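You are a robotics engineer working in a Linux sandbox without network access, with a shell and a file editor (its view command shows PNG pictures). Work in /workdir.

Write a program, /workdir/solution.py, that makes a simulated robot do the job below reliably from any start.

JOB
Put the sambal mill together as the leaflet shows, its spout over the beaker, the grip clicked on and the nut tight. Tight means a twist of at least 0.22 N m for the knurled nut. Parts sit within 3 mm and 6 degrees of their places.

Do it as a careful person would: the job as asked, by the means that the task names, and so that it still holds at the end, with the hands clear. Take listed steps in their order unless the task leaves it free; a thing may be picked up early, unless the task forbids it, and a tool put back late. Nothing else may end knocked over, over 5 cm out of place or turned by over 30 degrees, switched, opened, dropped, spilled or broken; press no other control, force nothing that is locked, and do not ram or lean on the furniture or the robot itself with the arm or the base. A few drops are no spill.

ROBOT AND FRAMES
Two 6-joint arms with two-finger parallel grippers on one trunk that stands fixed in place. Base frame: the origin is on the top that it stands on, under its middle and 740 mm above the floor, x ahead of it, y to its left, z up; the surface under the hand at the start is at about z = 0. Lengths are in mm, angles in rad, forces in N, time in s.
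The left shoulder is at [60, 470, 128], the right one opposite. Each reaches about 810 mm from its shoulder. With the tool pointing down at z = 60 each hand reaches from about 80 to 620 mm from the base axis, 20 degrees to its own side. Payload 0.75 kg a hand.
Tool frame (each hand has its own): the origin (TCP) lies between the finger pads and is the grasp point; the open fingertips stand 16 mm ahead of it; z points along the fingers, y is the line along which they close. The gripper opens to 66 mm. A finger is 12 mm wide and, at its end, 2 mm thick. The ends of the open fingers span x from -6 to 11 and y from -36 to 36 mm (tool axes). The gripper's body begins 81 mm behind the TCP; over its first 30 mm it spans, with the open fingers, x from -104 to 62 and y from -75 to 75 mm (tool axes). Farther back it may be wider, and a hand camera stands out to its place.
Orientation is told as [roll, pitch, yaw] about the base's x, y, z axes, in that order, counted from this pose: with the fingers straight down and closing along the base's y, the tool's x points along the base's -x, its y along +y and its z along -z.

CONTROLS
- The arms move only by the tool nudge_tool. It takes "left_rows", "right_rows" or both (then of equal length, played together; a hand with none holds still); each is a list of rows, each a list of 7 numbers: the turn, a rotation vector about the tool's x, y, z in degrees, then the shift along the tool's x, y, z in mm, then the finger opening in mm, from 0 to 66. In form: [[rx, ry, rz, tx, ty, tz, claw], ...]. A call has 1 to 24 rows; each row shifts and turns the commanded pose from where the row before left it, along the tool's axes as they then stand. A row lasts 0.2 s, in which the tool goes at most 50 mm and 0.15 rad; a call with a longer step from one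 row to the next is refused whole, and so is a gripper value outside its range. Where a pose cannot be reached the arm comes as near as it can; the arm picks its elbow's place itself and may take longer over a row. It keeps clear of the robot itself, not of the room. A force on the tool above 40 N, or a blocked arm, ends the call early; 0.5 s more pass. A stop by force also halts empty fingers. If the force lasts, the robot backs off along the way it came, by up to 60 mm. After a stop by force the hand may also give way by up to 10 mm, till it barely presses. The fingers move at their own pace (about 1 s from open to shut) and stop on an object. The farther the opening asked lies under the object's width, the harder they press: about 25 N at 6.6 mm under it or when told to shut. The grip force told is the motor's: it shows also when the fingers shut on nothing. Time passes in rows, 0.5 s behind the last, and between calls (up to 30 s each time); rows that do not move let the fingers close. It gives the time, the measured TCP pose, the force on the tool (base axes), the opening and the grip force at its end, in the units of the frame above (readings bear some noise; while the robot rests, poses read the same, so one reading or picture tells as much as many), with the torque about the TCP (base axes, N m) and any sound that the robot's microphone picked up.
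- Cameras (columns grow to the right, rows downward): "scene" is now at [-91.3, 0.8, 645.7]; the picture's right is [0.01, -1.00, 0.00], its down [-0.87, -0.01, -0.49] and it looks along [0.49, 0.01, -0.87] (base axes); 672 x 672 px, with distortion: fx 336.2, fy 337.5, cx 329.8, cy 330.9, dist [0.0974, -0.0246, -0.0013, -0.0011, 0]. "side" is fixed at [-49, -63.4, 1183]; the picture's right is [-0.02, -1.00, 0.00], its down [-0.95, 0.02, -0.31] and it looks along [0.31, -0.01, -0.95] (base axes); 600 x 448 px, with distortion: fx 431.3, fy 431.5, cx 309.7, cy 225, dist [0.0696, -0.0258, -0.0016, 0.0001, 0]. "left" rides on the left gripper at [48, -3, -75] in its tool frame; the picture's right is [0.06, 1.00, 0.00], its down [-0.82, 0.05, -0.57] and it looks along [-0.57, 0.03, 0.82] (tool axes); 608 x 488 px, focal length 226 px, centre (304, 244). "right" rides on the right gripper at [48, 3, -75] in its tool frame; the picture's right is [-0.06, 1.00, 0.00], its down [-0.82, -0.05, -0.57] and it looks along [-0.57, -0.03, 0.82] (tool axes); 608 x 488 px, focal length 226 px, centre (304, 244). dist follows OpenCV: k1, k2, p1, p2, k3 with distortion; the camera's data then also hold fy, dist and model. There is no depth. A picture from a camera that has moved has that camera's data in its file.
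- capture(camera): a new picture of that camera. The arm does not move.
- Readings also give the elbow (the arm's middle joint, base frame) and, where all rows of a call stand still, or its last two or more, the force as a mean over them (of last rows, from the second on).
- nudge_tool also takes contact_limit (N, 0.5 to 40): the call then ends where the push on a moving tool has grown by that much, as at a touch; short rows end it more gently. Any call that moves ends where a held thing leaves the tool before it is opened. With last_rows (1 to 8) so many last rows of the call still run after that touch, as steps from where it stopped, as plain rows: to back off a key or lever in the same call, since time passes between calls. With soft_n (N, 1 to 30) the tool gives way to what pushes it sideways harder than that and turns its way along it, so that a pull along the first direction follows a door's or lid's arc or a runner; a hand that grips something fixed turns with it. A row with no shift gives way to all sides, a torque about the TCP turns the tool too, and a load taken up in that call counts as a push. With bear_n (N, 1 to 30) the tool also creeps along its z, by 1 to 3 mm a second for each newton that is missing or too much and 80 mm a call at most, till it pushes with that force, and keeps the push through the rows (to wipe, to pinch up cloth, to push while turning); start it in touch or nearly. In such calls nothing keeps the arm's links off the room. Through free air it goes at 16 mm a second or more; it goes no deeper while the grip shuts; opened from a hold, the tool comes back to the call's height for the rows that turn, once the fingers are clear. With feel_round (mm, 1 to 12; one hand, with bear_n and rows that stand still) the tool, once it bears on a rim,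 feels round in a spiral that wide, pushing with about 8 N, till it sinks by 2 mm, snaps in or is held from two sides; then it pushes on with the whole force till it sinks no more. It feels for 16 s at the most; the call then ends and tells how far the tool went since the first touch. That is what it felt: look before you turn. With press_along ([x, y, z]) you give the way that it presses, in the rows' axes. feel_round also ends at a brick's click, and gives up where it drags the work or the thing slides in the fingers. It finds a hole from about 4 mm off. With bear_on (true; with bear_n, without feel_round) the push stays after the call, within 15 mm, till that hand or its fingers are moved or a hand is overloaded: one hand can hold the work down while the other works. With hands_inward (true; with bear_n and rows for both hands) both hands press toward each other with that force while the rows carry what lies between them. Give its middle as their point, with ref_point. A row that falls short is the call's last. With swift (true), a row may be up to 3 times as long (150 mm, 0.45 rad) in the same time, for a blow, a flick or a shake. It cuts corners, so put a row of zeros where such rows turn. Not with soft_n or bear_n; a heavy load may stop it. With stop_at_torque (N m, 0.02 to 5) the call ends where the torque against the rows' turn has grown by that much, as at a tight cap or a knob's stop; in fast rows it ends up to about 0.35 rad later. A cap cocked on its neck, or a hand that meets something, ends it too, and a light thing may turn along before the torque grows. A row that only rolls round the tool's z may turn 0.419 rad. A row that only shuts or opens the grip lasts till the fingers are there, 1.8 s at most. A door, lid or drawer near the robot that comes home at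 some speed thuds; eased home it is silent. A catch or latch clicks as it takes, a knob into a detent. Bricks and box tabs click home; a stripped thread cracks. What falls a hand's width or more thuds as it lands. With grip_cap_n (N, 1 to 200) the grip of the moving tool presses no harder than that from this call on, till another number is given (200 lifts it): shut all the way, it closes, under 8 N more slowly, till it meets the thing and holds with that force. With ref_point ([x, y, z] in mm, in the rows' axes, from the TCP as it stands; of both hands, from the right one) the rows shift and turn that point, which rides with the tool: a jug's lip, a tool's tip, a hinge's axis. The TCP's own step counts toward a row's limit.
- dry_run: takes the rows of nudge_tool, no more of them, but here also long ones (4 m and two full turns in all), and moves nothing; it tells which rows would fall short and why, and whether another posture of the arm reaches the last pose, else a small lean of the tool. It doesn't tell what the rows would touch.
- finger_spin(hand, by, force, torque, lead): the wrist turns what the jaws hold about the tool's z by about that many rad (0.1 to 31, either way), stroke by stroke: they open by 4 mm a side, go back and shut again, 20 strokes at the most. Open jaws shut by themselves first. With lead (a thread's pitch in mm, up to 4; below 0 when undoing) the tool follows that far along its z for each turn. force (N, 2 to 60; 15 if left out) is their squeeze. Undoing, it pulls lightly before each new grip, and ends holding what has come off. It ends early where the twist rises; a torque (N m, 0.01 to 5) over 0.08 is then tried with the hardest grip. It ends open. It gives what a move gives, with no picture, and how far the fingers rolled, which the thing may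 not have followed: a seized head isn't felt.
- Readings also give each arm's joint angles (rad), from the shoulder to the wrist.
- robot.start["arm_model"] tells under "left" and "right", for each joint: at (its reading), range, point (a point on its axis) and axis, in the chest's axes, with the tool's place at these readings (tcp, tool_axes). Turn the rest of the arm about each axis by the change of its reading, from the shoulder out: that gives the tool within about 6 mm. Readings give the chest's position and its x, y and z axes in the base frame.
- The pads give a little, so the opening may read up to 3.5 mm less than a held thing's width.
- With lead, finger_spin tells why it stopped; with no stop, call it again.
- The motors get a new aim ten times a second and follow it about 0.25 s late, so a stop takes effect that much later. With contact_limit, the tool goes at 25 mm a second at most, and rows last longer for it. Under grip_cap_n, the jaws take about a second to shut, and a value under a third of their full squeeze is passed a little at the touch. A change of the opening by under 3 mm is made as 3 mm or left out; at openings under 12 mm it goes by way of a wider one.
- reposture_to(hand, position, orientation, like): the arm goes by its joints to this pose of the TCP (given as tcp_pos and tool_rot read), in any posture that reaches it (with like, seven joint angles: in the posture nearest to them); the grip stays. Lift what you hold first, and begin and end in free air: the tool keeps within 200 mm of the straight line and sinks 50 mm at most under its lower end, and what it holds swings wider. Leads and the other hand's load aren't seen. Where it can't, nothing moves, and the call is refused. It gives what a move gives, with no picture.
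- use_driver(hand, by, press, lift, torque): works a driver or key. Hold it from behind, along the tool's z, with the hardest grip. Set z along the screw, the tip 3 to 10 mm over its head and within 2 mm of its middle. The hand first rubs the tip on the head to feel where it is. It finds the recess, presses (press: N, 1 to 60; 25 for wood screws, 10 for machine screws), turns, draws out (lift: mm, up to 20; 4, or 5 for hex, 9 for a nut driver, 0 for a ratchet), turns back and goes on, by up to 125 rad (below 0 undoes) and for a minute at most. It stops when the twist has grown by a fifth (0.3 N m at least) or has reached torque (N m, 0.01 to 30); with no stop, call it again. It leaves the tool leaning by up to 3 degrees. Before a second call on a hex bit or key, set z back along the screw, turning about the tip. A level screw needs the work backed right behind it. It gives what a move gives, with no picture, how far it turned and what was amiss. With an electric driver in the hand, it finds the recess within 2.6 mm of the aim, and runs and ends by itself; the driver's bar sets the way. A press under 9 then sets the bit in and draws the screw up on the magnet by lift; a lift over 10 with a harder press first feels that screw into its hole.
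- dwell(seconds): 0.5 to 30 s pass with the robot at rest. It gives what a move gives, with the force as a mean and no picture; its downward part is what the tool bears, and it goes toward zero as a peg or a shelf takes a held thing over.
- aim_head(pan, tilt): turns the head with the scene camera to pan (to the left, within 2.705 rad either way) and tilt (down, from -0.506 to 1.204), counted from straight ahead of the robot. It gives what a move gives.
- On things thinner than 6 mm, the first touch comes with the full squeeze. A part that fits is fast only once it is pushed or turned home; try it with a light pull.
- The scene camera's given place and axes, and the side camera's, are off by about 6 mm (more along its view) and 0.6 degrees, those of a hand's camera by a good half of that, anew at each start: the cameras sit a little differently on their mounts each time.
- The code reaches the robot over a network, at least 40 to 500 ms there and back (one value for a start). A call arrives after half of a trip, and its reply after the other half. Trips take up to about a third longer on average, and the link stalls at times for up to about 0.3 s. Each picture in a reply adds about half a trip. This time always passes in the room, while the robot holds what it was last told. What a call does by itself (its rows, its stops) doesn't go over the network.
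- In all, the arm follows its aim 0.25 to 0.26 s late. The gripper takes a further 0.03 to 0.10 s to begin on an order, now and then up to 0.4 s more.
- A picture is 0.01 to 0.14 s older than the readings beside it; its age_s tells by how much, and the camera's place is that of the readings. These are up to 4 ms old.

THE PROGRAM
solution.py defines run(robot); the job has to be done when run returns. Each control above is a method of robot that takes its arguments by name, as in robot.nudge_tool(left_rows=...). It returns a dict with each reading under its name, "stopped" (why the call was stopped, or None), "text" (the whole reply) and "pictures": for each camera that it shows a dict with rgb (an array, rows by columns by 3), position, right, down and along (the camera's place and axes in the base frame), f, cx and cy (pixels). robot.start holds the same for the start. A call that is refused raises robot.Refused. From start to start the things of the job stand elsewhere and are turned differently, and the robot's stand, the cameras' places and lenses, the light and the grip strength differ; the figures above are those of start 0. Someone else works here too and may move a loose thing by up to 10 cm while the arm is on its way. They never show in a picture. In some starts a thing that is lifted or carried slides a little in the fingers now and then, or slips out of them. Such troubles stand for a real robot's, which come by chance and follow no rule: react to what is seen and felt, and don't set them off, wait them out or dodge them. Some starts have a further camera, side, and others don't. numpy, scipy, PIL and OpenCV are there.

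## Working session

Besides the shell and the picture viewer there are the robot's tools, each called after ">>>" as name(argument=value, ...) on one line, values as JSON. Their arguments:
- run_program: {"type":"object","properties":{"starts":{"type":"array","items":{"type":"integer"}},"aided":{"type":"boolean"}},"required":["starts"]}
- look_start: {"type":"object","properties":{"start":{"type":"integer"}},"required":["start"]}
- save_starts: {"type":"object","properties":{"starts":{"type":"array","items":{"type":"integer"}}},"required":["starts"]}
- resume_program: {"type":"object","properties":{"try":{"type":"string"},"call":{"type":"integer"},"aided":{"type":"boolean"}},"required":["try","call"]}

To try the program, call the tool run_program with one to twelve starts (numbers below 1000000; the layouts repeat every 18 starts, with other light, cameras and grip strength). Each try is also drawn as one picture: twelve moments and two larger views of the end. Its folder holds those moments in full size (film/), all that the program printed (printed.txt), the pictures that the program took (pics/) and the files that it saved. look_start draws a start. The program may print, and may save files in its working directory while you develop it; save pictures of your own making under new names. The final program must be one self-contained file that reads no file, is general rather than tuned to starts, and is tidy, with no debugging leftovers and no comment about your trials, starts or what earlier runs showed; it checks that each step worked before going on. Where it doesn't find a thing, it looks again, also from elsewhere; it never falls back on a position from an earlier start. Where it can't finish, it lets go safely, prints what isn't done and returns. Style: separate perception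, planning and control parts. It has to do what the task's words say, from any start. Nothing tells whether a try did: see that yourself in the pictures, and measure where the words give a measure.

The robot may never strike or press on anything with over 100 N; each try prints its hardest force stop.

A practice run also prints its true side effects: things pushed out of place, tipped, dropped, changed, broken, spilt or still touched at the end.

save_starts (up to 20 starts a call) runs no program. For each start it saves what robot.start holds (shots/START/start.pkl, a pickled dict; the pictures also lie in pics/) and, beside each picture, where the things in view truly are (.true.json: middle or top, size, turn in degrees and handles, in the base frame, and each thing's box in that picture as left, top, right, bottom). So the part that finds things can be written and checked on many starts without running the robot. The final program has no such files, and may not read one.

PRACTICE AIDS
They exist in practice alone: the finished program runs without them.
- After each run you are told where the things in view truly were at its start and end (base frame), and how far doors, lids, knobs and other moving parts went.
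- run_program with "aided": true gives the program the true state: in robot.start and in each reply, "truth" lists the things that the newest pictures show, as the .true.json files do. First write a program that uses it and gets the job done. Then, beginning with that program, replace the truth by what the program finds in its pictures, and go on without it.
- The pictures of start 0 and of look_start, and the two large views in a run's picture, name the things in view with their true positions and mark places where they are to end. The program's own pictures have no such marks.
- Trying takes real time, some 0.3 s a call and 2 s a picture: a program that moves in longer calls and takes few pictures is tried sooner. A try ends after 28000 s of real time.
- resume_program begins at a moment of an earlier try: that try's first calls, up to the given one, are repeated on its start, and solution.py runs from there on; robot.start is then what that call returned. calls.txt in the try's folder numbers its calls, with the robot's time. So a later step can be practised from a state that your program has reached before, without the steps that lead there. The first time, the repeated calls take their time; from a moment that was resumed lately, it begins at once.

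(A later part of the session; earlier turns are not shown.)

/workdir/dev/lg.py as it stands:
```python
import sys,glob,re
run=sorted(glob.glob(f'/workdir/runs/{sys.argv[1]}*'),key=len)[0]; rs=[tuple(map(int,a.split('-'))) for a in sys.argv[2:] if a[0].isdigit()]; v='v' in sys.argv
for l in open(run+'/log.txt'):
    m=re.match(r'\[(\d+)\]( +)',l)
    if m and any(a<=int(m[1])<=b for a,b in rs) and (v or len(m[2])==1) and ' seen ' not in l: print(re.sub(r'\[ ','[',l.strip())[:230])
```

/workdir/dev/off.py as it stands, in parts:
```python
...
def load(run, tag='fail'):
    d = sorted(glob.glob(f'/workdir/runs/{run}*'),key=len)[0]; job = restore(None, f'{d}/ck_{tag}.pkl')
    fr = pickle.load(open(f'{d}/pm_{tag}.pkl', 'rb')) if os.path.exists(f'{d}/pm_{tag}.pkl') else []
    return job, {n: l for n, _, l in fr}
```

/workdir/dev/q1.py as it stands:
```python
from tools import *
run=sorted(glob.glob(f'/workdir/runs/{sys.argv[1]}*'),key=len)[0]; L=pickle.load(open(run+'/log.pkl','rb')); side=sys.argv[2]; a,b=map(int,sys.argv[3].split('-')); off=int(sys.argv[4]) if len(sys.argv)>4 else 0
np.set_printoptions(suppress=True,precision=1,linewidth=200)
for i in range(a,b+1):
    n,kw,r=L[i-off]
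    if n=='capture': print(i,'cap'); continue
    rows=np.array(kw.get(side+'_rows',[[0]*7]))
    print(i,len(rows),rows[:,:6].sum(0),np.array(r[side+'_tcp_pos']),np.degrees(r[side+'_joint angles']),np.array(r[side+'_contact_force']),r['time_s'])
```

```bash
cd /workdir/dev; cat src/g_clear.py src/f_kin.py; sed -n '/ROBOT_BODY/,$p' src/b_shapes.py; python q1.py 042_start17 right 493-545 | cut -c1-200
```

```text
# ======================================================================================================
# Planning: keeping clear of things
# ======================================================================================================

# Boxes (x0, x1, y0, y1, z0, z1) round the gripper's rail, motor, wrist and what is mounted on it.
HAND_BOXES = [(-20, 20, -75, 75, -98, -81), (-24, 24, -26, 26, -160, -98), (-25, 25, -35, 35, -222, -160),
              (-104, -58, -22, 22, -128, -106), (-60, -20, -22, 22, -135, -112), (44, 62, -10, 10, -94, -74),
              (20, 50, -10, 10, -98, -84)]
FAR_ENOUGH, FOREARM_RADIUS = 40.0, 42.0
# The robot keeps its hands out of this room round the mast and round the foot of each arm.
KEEP_OUT = [(Shape().lathe([(0, 0), (55, 0), (55, 52), (0, 52)]).prism(regular(4, 74), 46, 116), standing(0, 0)),
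            (Shape().prism(regular(4, 50), 0, 450), frame((-10, 0, 105), turn('y', -19))),
            *((Shape().lathe([(0, 0), (114, 0), (114, 86), (76, 92), (74, 160), (0, 160)]), standing(*shoulder[:2]))
              for shoulder in SHOULDERS.values())]


def box_corners(x0, x1, y0, y1, z0, z1):
    return np.array([(x, y, z) for x in (x0, x1) for y in (y0, y1) for z in (z0, z1)], float)


class Bulk:
    """The room that the hand takes up at an opening, with the corners of a load, as convex pieces."""

    def __init__(self, opening, load=None):
        wedge = np.vstack([box_corners(-2.5, 8, 0, 2, 17, 17), box_corners(-18, 16.4, 0, 22, -27, -27)])
        root = np.vstack([box_corners(-27, 20, 5, 25, -25, -25), box_corners(-27, 20, 5, 38, -81, -81)])
        fingers = [(piece + (0, opening / 2, 0)) * (1, sign, 1) for piece in (wedge, root) for sign in (-1, 1)]
        pieces = fingers + [box_corners(*box) for box in HAND_BOXES] + ([] if load is None else [load])
        self.corners, self.body = np.vstack(pieces), np.vstack(pieces[2:])
        self.low, self.high = self.corners.min(0) - FAR_ENOUGH, self.corners.max(0) + FAR_ENOUGH
        self.planes = np.concatenate([np.resize(np.unique(ConvexHull(piece).equations.round(4), axis=0), (6, 4))
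                                      for piece in pieces]).astype(np.float32)

    def gap_to(self, points):
        """The least distance to points given in the hand's frame."""
        points = points[((points > self.low) & (points < self.high)).all(1)].astype(np.float32)
        beyond = self.planes[:, :3] @ points.T + self.planes[:, 3:]
        return float(beyond.reshape(len(self.planes) // 6, 6, -1).max(1).min(initial=FAR_ENOUGH))


@lru_cache
def empty_hand(opening):
    return Bulk(opening)


def load_corners(name, pose):
    """The corners of a box round a part at this pose."""
    return carry(pose, box_corners(*np.c_[SHAPES[name].low, SHAPES[name].high].ravel()))


class Obstacles:
    """Points on everything that an arm must not touch."""

    def __init__(self, things, clutter=np.zeros((0, 3))):
        self.points = np.vstack([carry(pose, shape.cloud) for shape, pose in things + KEEP_OUT] + [clutter])
        self.tree, self.tall = cKDTree(self.points), self.points[self.points[:, 2] > 100][::3]

    def gap(self, side, joints, bulk, tips_too=True):
        """The least distance of hand and forearm from the points and from the table."""
        elbow, wrist, pose = arm_points(side, joints)
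        near = self.points[self.tree.query_ball_point(carry(pose, (-15, 0, -70)), 190.0, return_sorted=False)]
        along = np.clip((self.tall - elbow) @ (wrist - elbow) / FOREARM ** 2, 0, 1)
        forearm = np.linalg.norm(self.tall - elbow - along[:, None] * (wrist - elbow), axis=1).min(initial=200.0)
        table = carry(pose, bulk.corners if tips_too else bulk.body)[:, 2].min()
        return min(bulk.gap_to(carry(inverse(pose), near)), forearm - FOREARM_RADIUS, table)


def is_free(side, pose, opening, obstacles, margin):
    """Whether the arm reaches the pose and keeps that margin there."""
    joints = joints_for(side, pose)
    return joint_room(joints) > 0 and obstacles.gap(side, joints, empty_hand(round(opening))) > margin


def joint_line(side, start, end, step, swing=7.5):
    """Joint angles from start (left out) to end, so close that the tool goes at most step mm and swing degrees."""
    poses = [tool_pose(side, start + share * (end - start)) for share in np.linspace(0, 1, 9)]
    moves = np.array([step_between(a, b) for a, b in zip(poses, poses[1:])])
    count = max(np.linalg.norm(moves[:, :3], axis=1).max() * 8 / step, np.abs(end - start).max() / 10,
                np.linalg.norm(moves[:, 3:], axis=1).max() * 8 / swing, 1)
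    return list(np.linspace(start, end, int(np.ceil(count)) + 1)[1:])


def find_route(side, start, end, bulk, obstacles):
    """Joint angles to pass on the way to end that keep a margin, which grows from what the two ends allow."""
    ends = [(tool_pose(side, joints), obstacles.gap(side, joints, bulk) - 2) for joints in (start, end)]

    def free(a, b):
        for joints in joint_line(side, a, b, 15.0, 5.0):
            pose = tool_pose(side, joints)
            need = min(margin, *(gap + growth * np.linalg.norm(pose[:3, 3] - at[:3, 3]) for at, gap in ends))
            if obstacles.gap(side, joints, bulk) < need:
                return False
        return True

    def moved(pose, shift):
        return joints_for(side, shifted(pose, shift))

    chance = np.random.default_rng(0)
    for margin, growth in ((25.0, 0.15), (16.0, 0.06), (9.0, 0.02)):
        if free(start, end):
            return [end]
        for count in range(160):
            spread = min(count * 3.0, 110.0)
            first, last = (moved(pose, chance.normal(0, spread, 3) * (1, 1, 0) + UP * chance.uniform(0, 330 - min(
                pose[2, 3], 270))) for pose, _ in ends)
            middle = moved(tool_pose(side, (start + end) / 2), chance.normal(0, spread, 3) + UP * chance.uniform(20, 160))
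            for stops in ([middle], [first], [last], [first, last]):
                route = [start, *stops, end]
                if min(map(joint_room, stops)) > 0 and all(map(free, route, route[1:])):
                    return route[1:]
    raise Trouble('there is no free way for the arm')


# ======================================================================================================
# Planning: the arms' kinematics
# ======================================================================================================

SHOULDERS = {'left': np.array([60.0, 470.0, 128.0]), 'right': np.array([60.0, -470.0, 128.0])}
JOINT_LOW = np.array([-170.0, -100.0, 6.0, -170.0, 10.0, -171.0])
JOINT_HIGH = np.array([170.0, 66.0, 172.0, 170.0, 122.0, 171.0])
UPPER_ARM, FOREARM, HAND = np.array([60.0, 0.0, 300.0]), 300.0, 200.0
TOOL_DOWN = np.diag([-1.0, 1.0, -1.0])


def about_z_then_y(first, second):
    a, b = np.radians(first), np.radians(second)
    ca, sa, cb, sb = np.cos(a), np.sin(a), np.cos(b), np.sin(b)
    return np.array([[ca * cb, -sa, ca * sb], [sa * cb, ca, sa * sb], [-sb, 0.0, cb]])


def arm_points(side, joints):
    """Elbow, wrist and tool pose at these joint angles."""
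    elbow = SHOULDERS[side] + about_z_then_y(joints[0], joints[1]) @ UPPER_ARM
    forearm = about_z_then_y(joints[0], joints[1] + joints[2])
    wrist = elbow + FOREARM * forearm[:, 2]
    axes = forearm @ about_z_then_y(joints[3], joints[4]) @ about_z_then_y(joints[5], 0.0)
    return elbow, wrist, frame(wrist + HAND * axes[:, 2], axes)


def tool_pose(side, joints):
    return arm_points(side, joints)[2]


def joints_for(side, pose):
    """Joint angles for a tool pose, elbow up; a pose out of reach gives the stretched arm."""
    wrist = pose[:3, 3] - HAND * pose[:3, 2] - SHOULDERS[side]
    upper, crook = np.linalg.norm(UPPER_ARM), np.arctan2(UPPER_ARM[0], UPPER_ARM[2])
    bend = np.arccos(np.clip((wrist @ wrist - upper ** 2 - FOREARM ** 2) / (2 * upper * FOREARM), -1, 1))
    lean = np.arctan2(np.hypot(wrist[0], wrist[1]), wrist[2]) \
        - np.arctan2(FOREARM * np.sin(bend), upper + FOREARM * np.cos(bend))
    heading = np.arctan2(wrist[1], wrist[0])
    hand = about_z_then_y(np.degrees(heading), np.degrees(lean + bend)).T @ pose[:3, :3]
    return np.degrees([heading, lean - crook, bend + crook, np.arctan2(hand[1, 2], hand[0, 2]),
                       np.arccos(np.clip(hand[2, 2], -1, 1)), np.arctan2(hand[2, 1], -hand[2, 0])])


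def joint_room(joints):
    """Degrees to the nearest joint limit or to the stretched elbow; below zero the pose is not to be had."""
    return min((joints - JOINT_LOW).min(), (JOINT_HIGH - joints).min(), joints[2] - 30.0)


def hand_axes(azimuth, lean, camera_up=False):
    """Fingers that lean from straight down toward the azimuth and close level, across that direction."""
    return about_z_then_y(azimuth, -lean) @ about_z_then_y(180.0 * camera_up, 0.0) @ TOOL_DOWN
ROBOT_BODY = robot_body()
SHAPES = {'base': base_shape(), 'spindle': spindle_shape(), 'leaflet': leaflet_shape(),
          'beaker': beaker_shape(), 'pan': pan_shape(), 'stone': stone_shape(),
          'spacer': tube(0.6, 5.8, 9, 0, 10).ring(5.8, 0), 'runner': runner_shape(), 'hopper': hopper_shape(),
          'crank': crank_shape(), 'spring': spring_shape(), 'nut': nut_shape(), 'grip': grip_shape()}
ROUND = ('beaker', 'spacer', 'hopper', 'spring', 'nut', 'grip')
493 cap
494 4 [-0.6 -0.6 -0.2 -5.1 -1.  66.7] [ 145.  -287.4   52.3] [ 87.9   8.5   0.  129.5 -23.2  82.7 -11.3] [-0.2 -0.2  3.4] 758.4
495 4 [ -0.7  -0.7  -0.2 -11.4   2.2  13.5] [ 144.1 -287.7   35.2] [ 87.4  10.8   0.  130.3 -22.7  79.2 -10.8] [ 0.9 -3.1  1.9] 759.8
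496 3 [-0.4 -0.6 -0.2  1.4  0.4  2.4] [ 144.3 -292.4   32.9] [ 86.9  10.4   0.  131.3 -22.5  78.2 -11.1] [ 0.5 -0.7 -0.1] 760.9
497 3 [-0.3  0.  -0.3  3.2  0.8  1.9] [ 144.5 -295.7   32.6] [ 86.8  10.2   0.  131.9 -22.4  78.2 -11.5] [-1.3  2.1 -2.6] 762.1
498 cap
499 6 [ 0.   0.   0.   6.5 -4.5 15.9] [ 154.7 -305.5   27.9] [ 84.6   9.8   0.  134.  -24.1  76.  -11.7] [-0.4  5.4 -2.3] 764.2
500 4 [ 0.   0.   0.   1.6 -1.   9.5] [ 160.  -312.6   22.2] [ 83.4   9.8   0.  135.7 -25.1  73.9 -11.8] [0.  3.2 1. ] 765.6
501 3 [ 0.   0.   0.  -0.   0.2  4. ] [ 161.4 -313.6   20.3] [ 83.1   9.8   0.  136.1 -25.4  73.2 -11.8] [-1.6  2.5  3.7] 766.8
502 2 [ 0.   0.   0.  -0.5  0.4  3. ] [ 162.  -315.    17.4] [ 83.   10.2   0.  136.5 -25.6  72.5 -11.7] [-0.5  1.5  3.4] 767.8
503 2 [ 0.   0.   0.  -0.7  0.6  2.1] [ 162.4 -317.    15.5] [ 82.8  10.4   0.  136.8 -25.8  72.  -11.6] [-0.7  1.2  2.4] 768.8
504 2 [ 0.   0.   0.  -1.1  0.9  1.6] [ 162.3 -318.4   14.5] [ 82.8  10.4   0.  137.1 -25.8  71.7 -11.4] [-1.5  2.   2.2] 769.8
505 2 [ 0.   0.   0.  -2.3  1.8  0.3] [ 161.6 -318.8   12.4] [ 82.8  10.9   0.  137.2 -25.7  71.5 -11. ] [ 0.5 -0.3  3.6] 770.8
506 3 [0. 0. 0. 0. 0. 0.] [ 161.1 -318.6   12.8] [ 83.   10.9   0.  137.2 -25.7  71.5 -10.6] [0.6 1.8 3.2] 772.4
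507 1 [0 0 0 0 0 0] [ 161.1 -318.7   12.7] [ 83.1  10.9   0.  137.2 -25.7  71.5 -10.6] [1.3 0.3 2.9] 773.8
508 3 [0. 0. 0. 0. 0. 0.] [ 161.  -318.5   12.3] [ 83.1  10.9   0.  137.2 -25.7  71.3 -10.6] [0.3 2.5 0.6] 775.1
509 9 [  0.    0.    0.   52.8  -3.6 -51.3] [ 158.4 -326.3   80.7] [ 83.4  -1.8   0.  135.3 -24.1  85.5 -16.8] [ 0.2 -0.5 -5.9] 777.5
510 2 [ 0.   0.   0.   3.8 -0.3 -3.7] [ 158.5 -326.9   86.8] [ 83.4  -2.8   0.  134.9 -24.1  86.8 -17.3] [ 0.1 -0.8 -4.3] 778.5
511 13 [  37.8   -2.6  -47.8   76.  -331.5 -166.6] [356.6 -36.1 289.8] [  70.9   21.9    0.    59.9  -44.2   83.5 -101.8] [2.9 6.8 4.3] 781.8
512 cap
513 24 [-50.1  -9.  163.  430.8 150.6  64. ] [ 285.8 -481.7  304.7] [ -6.2 -24.1   0.   99.1   3.8 103.7  -9.3] [4.6 0.  4.1] 788.5
514 3 [-1.3  0.2  5.9  9.5 -5.  -0.9] [ 272.1 -488.9  304.1] [-10.  -26.1   0.  100.8   5.5 104.9  -5.8] [-2.4 -0.2 -2.2] 789.7
515 cap
516 17 [ 40.4  40.9 -86.4 -88.3 260.1 183.5] [ 160.3 -292.2   95.4] [ 75.2   4.8   0.  122.2 -15.   93.8 -12. ] [-0.6 -1.1 -1.9] 795.0
517 cap
518 4 [ 1.1  0.5 -0.9  1.8 -3.3 66.6] [ 167.9 -339.2   49. ] [ 72.    4.7   0.  134.6 -18.4  81.1 -11.8] [-0.3  0.2  0.8] 797.9
519 4 [ 0.1  0.7 -0.3 -6.1 -1.1 13.2] [ 172.2 -343.7   36.2] [ 71.1   6.9   0.  135.7 -19.5  78.2 -11.4] [ 0.9 -3.7  2.2] 799.3
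520 3 [-0.3  0.3 -0.4  4.1  1.1  1.9] [ 171.1 -349.2   36.7] [ 70.6   6.8   0.  136.3 -19.3  78.7 -11.8] [-1.  -3.9 -0.1] 800.5
521 3 [ 0.2  0.1 -0.6  2.7  0.8  1.4] [ 170.9 -352.6   38.4] [ 70.6   6.1   0.  136.9 -19.6  78.9 -12.4] [-1.8 -4.9  0.5] 801.7
522 cap
523 4 [ 0.   0.   0.  -0.8 -0.  10.9] [ 171.3 -354.5   30.1] [ 70.4   6.9   0.  137.8 -20.   76.5 -12.4] [0.1 2.1 3.6] 803.4
524 3 [ 0.   0.   0.  -0.  -0.5  7.9] [ 173.4 -359.4   25.3] [ 69.7   7.4   0.  138.8 -20.6  75.1 -12.2] [-1.3  1.3  5.5] 804.6
525 3 [ 0.   0.   0.  -0.9  0.4  4.5] [ 173.3 -361.4   23. ] [ 69.6   7.6   0.  139.4 -20.8  74.3 -12. ] [-1.2  4.4  8.7] 805.8
526 2 [ 0.   0.   0.  -1.2  0.7  3.7] [ 173.3 -361.5   22.7] [ 69.6   7.6   0.  139.4 -20.9  74.2 -11.8] [ 0.1  8.7 20.2] 806.7
527 1 [0 0 0 0 0 0] [ 173.2 -361.5   22.7] [ 69.7   7.6   0.  139.4 -20.9  74.2 -11.8] [-0.5  8.5 23. ] 808.1
528 3 [0. 0. 0. 0. 0. 0.] [ 177.  -361.9   22.8] [ 69.7   7.6   0.  139.5 -22.1  74.1 -11.6] [ 3.4  7.8 22.8] 809.5
529 8 [  0.    0.    0.   46.7  -1.2 -42.7] [ 171.  -371.7   74.4] [ 69.5  -2.5   0.  138.5 -20.5  85.8 -15.5] [-0.8 -0.7 -4.9] 811.5
530 3 [ 0.   0.   0.   8.2 -0.8 -8.2] [ 170.6 -372.2   77.3] [ 69.5  -3.1   0.  138.3 -20.4  86.4 -15.7] [-0.7  0.  -6.2] 812.5
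531 2 [ 0.   0.   0.   6.1 -0.6 -6.2] [ 170.5 -372.8   86.4] [ 69.5  -4.7   0.  137.8 -20.4  88.4 -16.6] [-2.3  0.  -5.5] 813.5
532 1 [0 0 0 0 0 0] [ 179.7 -375.3  104. ] [ 68.   -4.3   0.  135.3 -22.2  93.7 -20.3] [-2.2 -4.6 -0.3] 814.5
533 15 [  48.8   -1.3  -64.2   29.2 -317.  -235.9] [358.3 -41.1 282.9] [  70.5   24.     0.    57.2  -43.7   87.3 -110.7] [-2.3 -7.6 -3.2] 818.0
534 cap
535 24 [-51.2 -11.8 163.3 410.7 186.6  79.9] [ 290.3 -478.8  328.2] [ -0.3 -20.    0.   91.   -2.4 110.9  -8.5] [5.6 0.1 4. ] 824.7
536 3 [-1.3  0.2  5.9  9.8 -3.8 -0.2] [ 277.1 -485.2  328.2] [ -3.4 -22.    0.   92.7  -0.6 111.7  -4.4] [-0.7  0.5  0.2] 825.9
537 cap
538 10 [-11.5  42.5  21.2 -12.2  50.1 236.2] [ 217.7 -408.9  117.3] [  1.8  -2.2   0.  127.8  16.5  97.9  18.3] [ 2.6  0.5 -1.3] 830.3
539 cap
540 4 [-0.3  0.1  0.2 -3.1  0.9 64.9] [ 188.7 -397.1   83.1] [  4.2  -2.3   0.  136.3  18.5  89.1  18.2] [ 4.9 -0.5 -1.2] 832.8
541 1 [0 0 0 0 0 0] [ 188.5 -397.1   82.9] [  4.2  -2.3   0.  136.4  18.6  89.   18.2] [ 4.5 -0.8  0.3] 834.2
542 3 [0. 0. 0. 0. 0. 0.] [ 188.6 -396.8   82.9] [  4.2  -2.3   0.  136.4  18.6  89.   18.2] [-1.9  0.4 -0.8] 836.0
543 2 [ 0.   0.   0.   3.2  0.  -3.1] [ 188.6 -396.8   82.9] [  4.2  -2.3   0.  136.4  18.6  89.   18.2] [-1.4  0.2  0.1] 836.7
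544 2 [ 0.   0.   0.   3.2  0.  -3.1] [ 187.5 -396.4   86. ] [  4.2  -2.5   0.  136.2  18.7  89.9  18.6] [ 1.5 -0.5 -4. ] 837.8
545 1 [0 0 0 0 0 0] [ 184.2 -397.9   96. ] [  4.2  -2.6   0.  135.3  18.4  93.4  16.4] [-4.9  0.4 -0.1] 838.7
```

View /workdir/runs/042_start17/film.png

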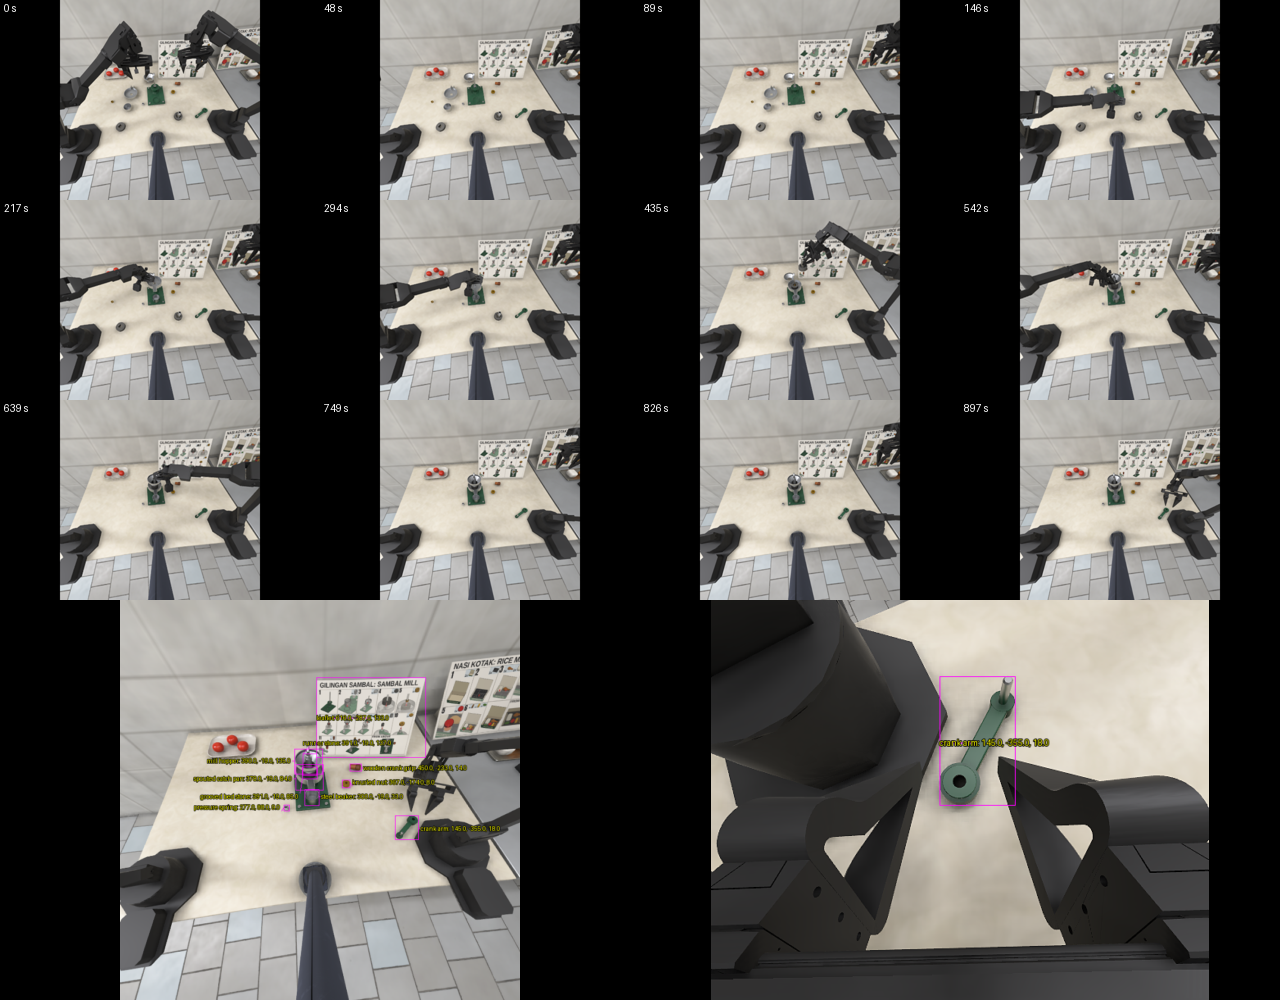

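```bash
cd /workdir/dev; cat q2.py; python q2.py 042_start17 right 420-500 | cut -c1-200 | awk 'NR%3==0 || NR>62'
```

```text
from tools import *
run=glob.glob(f'/workdir/runs/{sys.argv[1]}*')[0]; L=pickle.load(open(run+'/log.pkl','rb')); side=sys.argv[2]; a,b=map(int,sys.argv[3].split('-'))
np.set_printoptions(suppress=True,precision=1,linewidth=200)
def rd(r): return frame(r[side+'_tcp_pos'],Rotation.from_euler('xyz',r[side+'_tool_rot']).as_matrix()@TOOL_DOWN)
c=rd(L[0][2])
for i in range(1,b+1):
    n,kw,r=L[i]
    if n!='nudge_tool' or side+'_rows' not in kw: continue
    for row in kw[side+'_rows']: c=c@frame(row[3:6],from_rotvec(row[:3]))
    if r['stopped'] or 'short' in r['text']: c=rd(r)
    if i>=a: print(i,joints_for(side,c)-joints_for(side,rd(r)),step_between(rd(r),c)[:3],np.array(r[side+'_contact_force']), np.array(r[side+'_torque'])*10)
422 [-0.2  2.  -5.   3.   2.9 -4.6] [ 6.2 10.   7.3] [ 2.6 -0.6  5.6] [-0.8 -0.3 -0.1]
426 [-0.9  2.7 -8.5  1.4  4.1 -4. ] [12.6  7.7 26.7] [-1.5 -2.1 -4.4] [ 1.4 -0.9 -0.5]
430 [ 4.1  3.8 -7.4 -1.6  2.8  3.9] [16.6  8.4 21.6] [0.9 0.3 0.2] [0.6 0.9 0. ]
435 [-0.3  2.2 -6.8 -1.7  3.6  3. ] [11.1  7.  17.9] [2.8 3.9 3. ] [-0.5 -0.2 -1. ]
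439 [-0.6  2.  -7.1 -2.   4.   3.2] [13.5  5.1 20.3] [5.5 7.  2. ] [-1.4  0.5  0.2]
442 [-0.1  2.6 -6.7 -2.1  3.7  3.2] [11.2  8.6 13.2] [1.7 1.1 3.6] [-1.2  0.8  0. ]
445 [-0.7  2.4 -6.5 -2.3  3.9  3.4] [15.   4.8 13.1] [0.4 1.8 3.3] [-0.9  0.  -1.4]
448 [ -0.5   2.9 -10.   -1.2   4.4   3.5] [13.9  6.4 31.2] [-0.1  0.5 -6.5] [ 1.1 -0.4  0.3]
452 [ -0.4   4.7 -10.6  -0.3   5.8   1.2] [12.1  9.3 19.2] [-0.4 -1.6 -0.7] [-0.9  1.9  0.7]
456 [ -0.5   5.4 -11.9  -0.2   6.3   1.3] [13.4 10.6 18.8] [ -7.  -10.2  -7.3] [ 1.1 -0.4  0.6]
459 [-0.5  2.7 -8.6 -0.4  4.9  0.7] [10.9  7.6 25.3] [7.7 9.9 2.5] [-1.9  1.4 -0.9]
462 [-0.5  2.3 -7.9 -0.4  4.8  0.5] [10.8  8.9 24.9] [8.3 8.7 2. ] [-1.4  1.5 -0.6]
465 [-0.4  2.4 -7.4 -0.6  4.4  0.6] [11.3  9.3 21.3] [6.2 7.1 1.9] [-1.7  1.3 -0.6]
468 [-0.7  2.5 -7.4 -0.7  4.5  0.8] [14.4  8.  20. ] [4.  6.8 1.8] [-1.5  1.3  0.1]
472 [-0.5  2.7 -6.9 -0.8  4.5  0.7] [11.9  9.2 14.6] [2.  1.8 2.2] [-1.6  1.  -0.3]
475 [-0.9  2.7 -6.7 -0.9  4.5  0.8] [15.3  6.5 13.2] [-0.2  1.5  3.7] [-1.4  1.2 -0.6]
478 [-0.9  2.5 -6.4 -1.   4.3  0.9] [15.4  6.1 12.5] [0.2 0.9 3.4] [-1.6  1.1  0. ]
482 [-0.9  2.6 -6.7 -1.7  4.9  1.3] [15.6  5.  12.8] [-1.6 -0.6  3.6] [ 1.1 -1.1 -0.6]
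485 [ -0.8   3.5 -10.1  -0.5   5.4   1.4] [15.  7. 27.] [-0.8  0.  -5.4] [ 0.8 -0.5  0.7]
490 [ 4.8  3.8 -7.1 -1.4  2.9  4. ] [16.9 11.8 19.9] [ 0.9 -1.4  1. ] [-0.7  1.1 -0.2]
495 [-2.5 -1.3 -1.7 -1.2  3.2 -3.3] [13.1  1.4 15.3] [ 0.9 -3.1  1.9] [0.9 2.1 0.1]
496 [-2.6 -1.5 -2.1 -1.3  3.6 -3.6] [13.7  3.5 16.9] [ 0.5 -0.7 -0.1] [0.8 1.5 0.3]
497 [-2.8 -2.  -2.  -1.3  3.5 -3.7] [14.1  3.1 18. ] [-1.3  2.1 -2.6] [-0.9 -0.1 -0.4]
499 [-3.  -2.1 -1.4 -1.4  3.  -4.1] [14.8  0.4 16.2] [-0.4  5.4 -2.3] [-0.7 -0.6 -1.8]
500 [-2.9 -1.8 -1.8 -1.2  3.5 -3.9] [14.   0.9 16.3] [0.  3.2 1. ] [-1.   0.4 -1.2]
```

```bash
cd /workdir/dev; grep TEXT ../runs/042_start17/log.txt | cut -c1-200; python - <<'E'
import pickle,re
L=pickle.load(open('/workdir/runs/042_start17/log.pkl','rb'))
for i,(n,kw,r) in enumerate(L):
    if n!='capture' and ('short' in r['text'] or n=='reposture_to'): print(i,n,list(kw),[l for l in r['text'].split('\n') if 'short' in l])
E
python q2.py 042_start17 right 1-420 | cut -c1-100 | awk 'NR%8==0'
```

```text
[302] TEXT None | 
[529] TEXT None | 
[530] TEXT None | 
[540] TEXT None | 
[543] TEXT stopped in row 1 (right hand): the arm was blocked (hand on the robot's body); the commanded pose is now the measured one | stops so far: 1 / stopped in row 1 (right hand): the arm was bloc
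[552] TEXT None | stops so far: 1
[555] TEXT stopped in row 1 (right hand): the arm was blocked (hand on the robot's body); the commanded pose is now the measured one | stops so far: 2 / stopped in row 1 (right hand): the arm was bloc
[556] TEXT stopped in row 1 (right hand): the arm was blocked (hand on the robot's body); the commanded pose is now the measured one | stops so far: 3 / stopped in row 1 (right hand): the arm was bloc
[565] TEXT None | stops so far: 3
[576] TEXT None | stops so far: 3
302 nudge_tool ['right_rows'] ["right hand out of reach, approached as far as the arm can: row 1 (row 1: the arm can't take that pose from this posture; short by 0.0 mm and 0.087 rad)"]
529 nudge_tool ['right_rows'] ["right hand out of reach, approached as far as the arm can: row 7 (row 7: the arm would meet the robot's body; short by 3.0 mm and 0.0 rad)"]
530 nudge_tool ['right_rows'] ["right hand out of reach, approached as far as the arm can: row 2 (row 2: the arm would meet the robot's body; short by 6.0 mm and 0.0 rad)"]
532 reposture_to ['hand', 'position', 'orientation', 'like'] []
540 nudge_tool ['right_rows'] ["right hand out of reach, approached as far as the arm can: row 2 (row 2: the arm would meet the robot's body; short by 20.0 mm and 0.0 rad)"]
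545 reposture_to ['hand', 'position', 'orientation', 'like'] []
552 nudge_tool ['right_rows'] ["right hand out of reach, approached as far as the arm can: row 2 (row 2: the arm would meet the robot's body; short by 16.0 mm and 0.0 rad)"]
558 reposture_to ['hand', 'position', 'orientation', 'like'] []
565 nudge_tool ['right_rows'] ["right hand out of reach, approached as far as the arm can: row 2 (row 2: the arm would meet the robot's body; short by 14.0 mm and 0.0 rad)"]
569 reposture_to ['hand', 'position', 'orientation', 'like'] []
576 nudge_tool ['right_rows'] ["right hand out of reach, approached as far as the arm can: row 2 (row 2: the arm would meet the robot's body; short by 9.0 mm and 0.0 rad)"]
26 [ 0.9 -0.6  0.2 -0.7  0.4  1.5] [-3.7  1.2  1.4] [ 6.1 -0.1  4.4] [-0.9 -0.7  0.7]
262 [ 0.3  0.5  0.4  0.5 -0.  -0.4] [-4.  -1.  -3.4] [1.2 1.1 4. ] [-1.9  0.5 -0.2]
271 [ 0.  -1.2 -0.2  0.2 -0.1  0.2] [-2.5 -1.1 11.9] [9.1 6.6 1. ] [0.  0.5 1.5]
281 [ 0.3 -1.9  0.5  0.5 -0.8 -0.4] [-5.9  0.2 16.1] [11.3 11.5  2.9] [-1.9  0.8 -0.2]
289 [ 0.3 -1.4  1.   0.5 -0.4 -0.3] [-5.9 -0.2  7.9] [9.2 8.7 1.8] [-1.4  0.4 -0.6]
297 [ 0.4 -0.   2.4 -1.   1.1 -0.8] [-13.3  -7.8 -18.2] [17.1 19.3  8.1] [-0.4  3.5 -0.6]
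307 [ 4.8  4.1 -7.6 -1.6  2.7  4.2] [19.3 10.1 23.4] [-3.  -0.9 -3. ] [-0.3  0.9  0. ]
375 [-1.3  1.7 -5.2  1.   2.3 -3.8] [14.9  4.4 13.9] [1.1 2.9 3.6] [-0.8  0.9  0. ]
383 [-1.1  2.8 -9.5  0.9  3.5 -4.5] [13.2  7.9 29.8] [-1.1 -0.6 -5.8] [ 0.6 -1.  -0.5]
393 [-0.9  3.7 -9.1  1.4  4.1 -3.6] [12.   8.9 19.6] [5.1 5.8 4.2] [-2.6  0.5  0.6]
401 [-1.1  1.9 -6.6  1.6  3.2 -3.7] [14.7  6.1 21.1] [3.4 6.4 2.3] [-1.9  1.1  0.3]
410 [-1.2  2.2 -5.6  1.8  2.8 -3.7] [14.8  5.8 12.6] [0.6 1.4 2.9] [-1.7  0.8  0.2]
418 [-0.7  2.4 -4.9  2.9  2.6 -4.4] [9.2 8.3 4.2] [1.1 0.6 9.2] [-1.6  0.2 -0.3]
```

```bash
cd /workdir/dev; python lg.py 042_start2 183-325 | grep -v "Traceback\|CHECKPOINT\| mill \| held \|fit:" | cut -c1-230; python lg.py 042_start2 190-198 v | grep down
```

```text
[183] fitted stone [0.83 0.89 0.87] 203.16 [0.11 0.74 0.1 -1.67 1.21 -1.46] [0.59 0.65 1.41 1.55 1.57 3.11]
[183] PLACED stone 0.89 [0.1 0.74 0.1 -1.69 1.19 -1.46]
[185] plan spacer left 1.37 True [-35.4 37.2 86.56 -55.05 42.83 -87.86] [-52.18 22.55 90.86 -47.07 48.5 -99.85] (18, 36, 0.0)
[187] part spacer 0.94 158.77 [0.22 -3.58 -1.48 0. 0. 0. ] [0.2 0.44 1.13]
[190] part spacer 0.96 242.12 [0.51 0.12 -0.29 0. 0. 0. ] [0.12 0.21 0.81]
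[198] TROUBLE something is in the way of the fingers at the spacer
[204] plan spacer left 2.27 True [-32.56 51.07 59.95 -45.48 73.26 -77.18] [-52.18 22.55 90.86 -47.07 48.5 -99.85] (18, 36, 0.0)
[206] part spacer 0.89 165.04 [-1.71 -4.41 -0.19 0. 0. 0. ] [0.3 0.37 1.1 ]
[209] part spacer 0.97 242.00 [0.85 0.77 0.13 0. 0. 0. ] [0.17 0.18 0.81]
[218] TROUBLE something is in the way of the fingers at the spacer
[224] plan spacer left 2.65 True [-35.3 37.46 86.32 -55.06 42.95 -87.83] [-52.18 22.55 90.86 -47.07 48.5 -99.85] (18, 36, 0.0)
[226] part spacer 0.92 161.72 [-0.48 -4.02 -0.86 0. 0. 0. ] [0.19 0.46 1.12]
[229] part spacer 0.97 243.85 [0.28 0.43 0.11 0. 0. 0. ] [0.12 0.2 0.8 ]
[238] TROUBLE something is in the way of the fingers at the spacer
[244] plan spacer left 3.04 True [-42.95 30.77 99.08 -54.04 14.5 -114.34] [-52.18 22.55 90.86 -47.07 48.5 -99.85] (18, 36, 0.0)
[246] part spacer 0.94 164.87 [-0.11 -2.9 -0.46 0. 0. 0. ] [0.25 0.41 1.12]
[249] part spacer 0.96 236.32 [0.02 0.24 0. 0. 0. 0. ] [0.12 0.2 0.83]
[258] TROUBLE something is in the way of the fingers at the spacer
[264] plan spacer left 3.46 True [-32.52 51.37 59.51 -45.49 73.48 -77.32] [-52.18 22.55 90.86 -47.07 48.5 -99.85] (18, 36, 0.0)
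[266] part spacer 0.91 167.13 [-2.55 -4.43 0. 0. 0. 0. ] [0.29 0.37 1.09]
[271] part spacer 0.97 246.70 [0.73 0.63 0.6 0. 0. 0. ] [0.17 0.18 0.79]
[282] at [-1.23 0.96 -2.94] [0.96 0.29 -0.23]
[283] width 16.80 27.50
[291] over [5.55 13.77 -2.79 0.42 -0.08 0.31]
[298] aimed [0.01 -0.06 -1.09 0.39 -0.02 -0.4 ]
[301] left -4.91 [6. -7.1 3.5]
[322] fitted spacer [0.82 0.8 0.79] 96.83 [0.25 -0.84 1.57 -0.71 0.49 -0.01] [0.36 0.71 2.44 1.83 1.72 5. ]
[322] PLACED spacer 0.82 [0.27 -0.83 1.57 -0.71 0.48 0. ]
[324] plan runner right 0.69 True [54.1 -3.86 136.83 -33.52 58.39 -56.7 ] [69.77 14.79 90.07 -21.8 55.13 -130.13] (25, 46, 0.0)
[191]   down [0.26 -0.61 -23.6 ] 8.00 [-8.5 5.3 2.8]
[192]   down [-1.78 0.25 -18.21] 8.00 [-5. 2.3 2.7]
[193]   down [-3.42 1.2 -11.9 ] 7.89 [0.6 -0.2 3.2]
[194]   down [-2.18 -0.2 -7.58] 3.97 [2. -0.5 2. ]
[195]   down [-1.36 -1.3 -4.9 ] 2.53 [2.7 -0.6 2.9]
[196]   down [-0.56 -0.51 -4. ] 2.00 [0.5 -0.1 3.5]
[197]   down [-0.39 -0.34 -3.3 ] 2.00 [-0.4 1.9 4.3]
[198]   down [-0.7 -0.04 -3.32] 2.00 [-1.5 2.4 6.9]
```

```bash
cd /workdir/dev; python lg.py 042_start4 20-262 | grep -v "Traceback\|CHECKPOINT\| mill \| held " | cut -c1-230; python lg.py 042_start4 30-43 v | grep down
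```

```text
[27] cal [141.38 26.07 0.72 2.44 -0.9 -0.15 -6.43 1.33 -0.08 1.78 0.29 0.01 -4.23 -1.02 -0.03] [[0.25 0.5 1.28 -0.19 0.05 -0.11] [5.03 -1.07 0.56 0.18 -0.1 0.22]]
[29] plan beaker left 5.87 True [-112.16 -0.36 148.08 82.54 45.37 43.75] [-96.11 6.62 134.85 118.69 18.95 45.51] (2, 18, 2.6)
[32] part beaker 0.76 395.00 [-0.36 -0.27 -1.18 0. 0. 0. ] [0.32 0.41 0.57]
[35] part beaker 0.76 488.02 [1.75 -2.21 0. 0. 0. 0. ] [0.28 0.32 0.35]
[43] TROUBLE something is in the way of the fingers at the beaker
[43] fit:2072 > take:1915 Trouble('something is in the way of the fingers at the beaker')
[50] plan beaker left 4.15 True [-116.35 5.81 139.35 66.61 56.19 43.4 ] [-96.11 6.62 134.85 118.69 18.95 45.51] (2, 18, 2.6)
[53] part beaker 0.78 393.38 [-0.67 -0.7 -0.14 0. 0. 0. ] [0.35 0.36 0.56]
[56] part beaker 0.72 513.33 [1.19 -1.05 0. 0. 0. 0. ] [0.24 0.29 0.3 ]
[65] at [-0.54 0.25 -2.78] [1.55 0.86 -0.5 ]
[66] width 4.00 33.40
[72] over [0.17 -0.18 -4.28 1.29 -0.45 0.13]
[78] aimed [-14.34 3.72 -14.61 3.4 0.81 -3.83]
[78] left 17.11 [9. -2.1 12. ]
[80] left 5.23 [9.4 6.2 11.2]
[82] left 4.87 [8. 7.3 14.1]
[90] over [-3.78 -1.25 -4.47 0.31 -0.98 -0.87]
[95] TEXT None |
[95] aimed [-7.38 0.53 -29.19 0.23 0.48 -1.97]
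[95] left 31.69 [11. 6.4 11.1]
[97] left 31.22 [8. 3.9 11.3]
[99] left 28.07 [7.3 4.5 12.8]
[104] TEXT None |
[128] plan beaker left 5.97 True [-55.21 13.46 127.01 -59.01 63.05 -45.48] [-96.11 6.62 134.85 118.69 18.95 45.51] (2, 18, 2.6)
[130] part beaker 0.83 368.93 [-0.48 -0.37 -0.38 0. 0. 0. ] [0.47 0.32 0.6 ]
[133] part beaker 0.90 472.47 [-1.01 0.11 -0.73 0. 0. 0. ] [0.28 0.25 0.28]
[141] TROUBLE something is in the way of the fingers at the beaker
[141] fit:2072 > take:1915 Trouble('something is in the way of the fingers at the beaker')
[147] plan beaker left 5.98 True [-53.5 7.78 136.44 -69.52 54.1 -45.58] [-96.11 6.62 134.85 118.69 18.95 45.51] (2, 18, 2.6)
[149] part beaker 0.79 395.08 [0.69 -0.32 -0.61 0. 0. 0. ] [0.51 0.38 0.63]
[152] part beaker 0.89 466.33 [-2.08 -0.33 0.2 0. 0. 0. ] [0.25 0.25 0.28]
[160] TROUBLE something is in the way of the fingers at the beaker
[160] fit:2072 > take:1915 Trouble('something is in the way of the fingers at the beaker')
[166] plan beaker left 4.04 True [-115.08 1.98 145.03 68.97 54.76 41.36] [-96.11 6.62 134.85 118.69 18.95 45.51] (2, 18, 2.6)
[169] part beaker 0.72 397.48 [-1.1 -0.67 -0.56 0. 0. 0. ] [0.4 0.37 0.65]
[172] part beaker 0.78 491.65 [1.74 -0.48 -0. 0. 0. 0. ] [0.23 0.21 0.27]
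[181] at [-1. 0.74 -2.56] [1.71 0.96 -0.47]
[182] width 5.00 32.80
[188] over [-1.07 0.95 -3.53 0.73 -1.24 -0.32]
[192] aimed [-6.8 4.35 -22.76 1.81 0.84 -1.16]
[192] left 25.26 [4.8 -0.4 9.6]
[194] left 21.51 [6.7 1.5 10.6]
[196] left 20.25 [7.7 4.5 14.1]
[204] over [0.12 -2.09 -7.24 8.74 3.54 -0.49]
[209] aimed [-6.9 2.16 -24.48 0.86 1.08 -1.58]
[209] left 26.98 [9.4 -1.2 11.6]
[211] left 25.60 [9.4 -0.6 11.4]
[213] left 23.80 [9.6 0.5 13.8]
[221] over [1.72 -4.36 -2.26 1.84 -3.9 0.35]
[224] aimed [-2.33 2.31 -23.93 0.68 0.73 -0.37]
[224] left 26.43 [3.9 14.8 17.3]
[225] left 26.42 [3.7 7.7 10. ]
[226] left 26.96 [4.9 14.6 13.5]
[229] TROUBLE the beaker does not go on
[229] fit:2073 > put:2034 Trouble('the beaker does not go on')
[250] plan beaker left 4.54 True [-121.66 15.52 133.51 60.51 72.43 31. ] [-107.09 12.61 135.25 109.43 42.88 35.41] (2, 18, 2.9)
[253] part beaker 0.80 327.93 [-0.47 -0.3 -1.01 0. 0. 0. ] [0.52 0.38 0.64]
[257] part beaker 0.71 483.87 [1.03 -0.68 -0. 0. 0. 0. ] [0.35 0.29 0.34]
[262] TROUBLE something is in the way of the fingers at the beaker
[262] fit:2072 > take:1915 Trouble('something is in the way of the fingers at the beaker')
[262] persist:2190 Trouble(Trouble('something is in the way of the fingers at the beaker'))
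[36]   down [-1.07 1.19 -25.37] 8.00 [-2.2 0.2 3.9]
[37]   down [-1.54 0.08 -15.84] 8.00 [0.3 -0.9 4.1]
[38]   down [-1.69 0.03 -10.81] 5.28 [-0.2 -1.7 4.2]
[39]   down [-0.57 -0.32 -7.17] 3.60 [0.4 -1.9 3.6]
[40]   down [-0.84 0.24 -5.35] 2.39 [0.6 -1.5 3.3]
[41]   down [-0.19 0.32 -3.17] 2.00 [0. -0.7 4.9]
[42]   down [0.03 0.02 -3.18] 2.00 [0.7 -2.1 4.7]
[43]   down [-0.23 0.52 -3.26] 2.00 [1.4 0.9 9.8]
```

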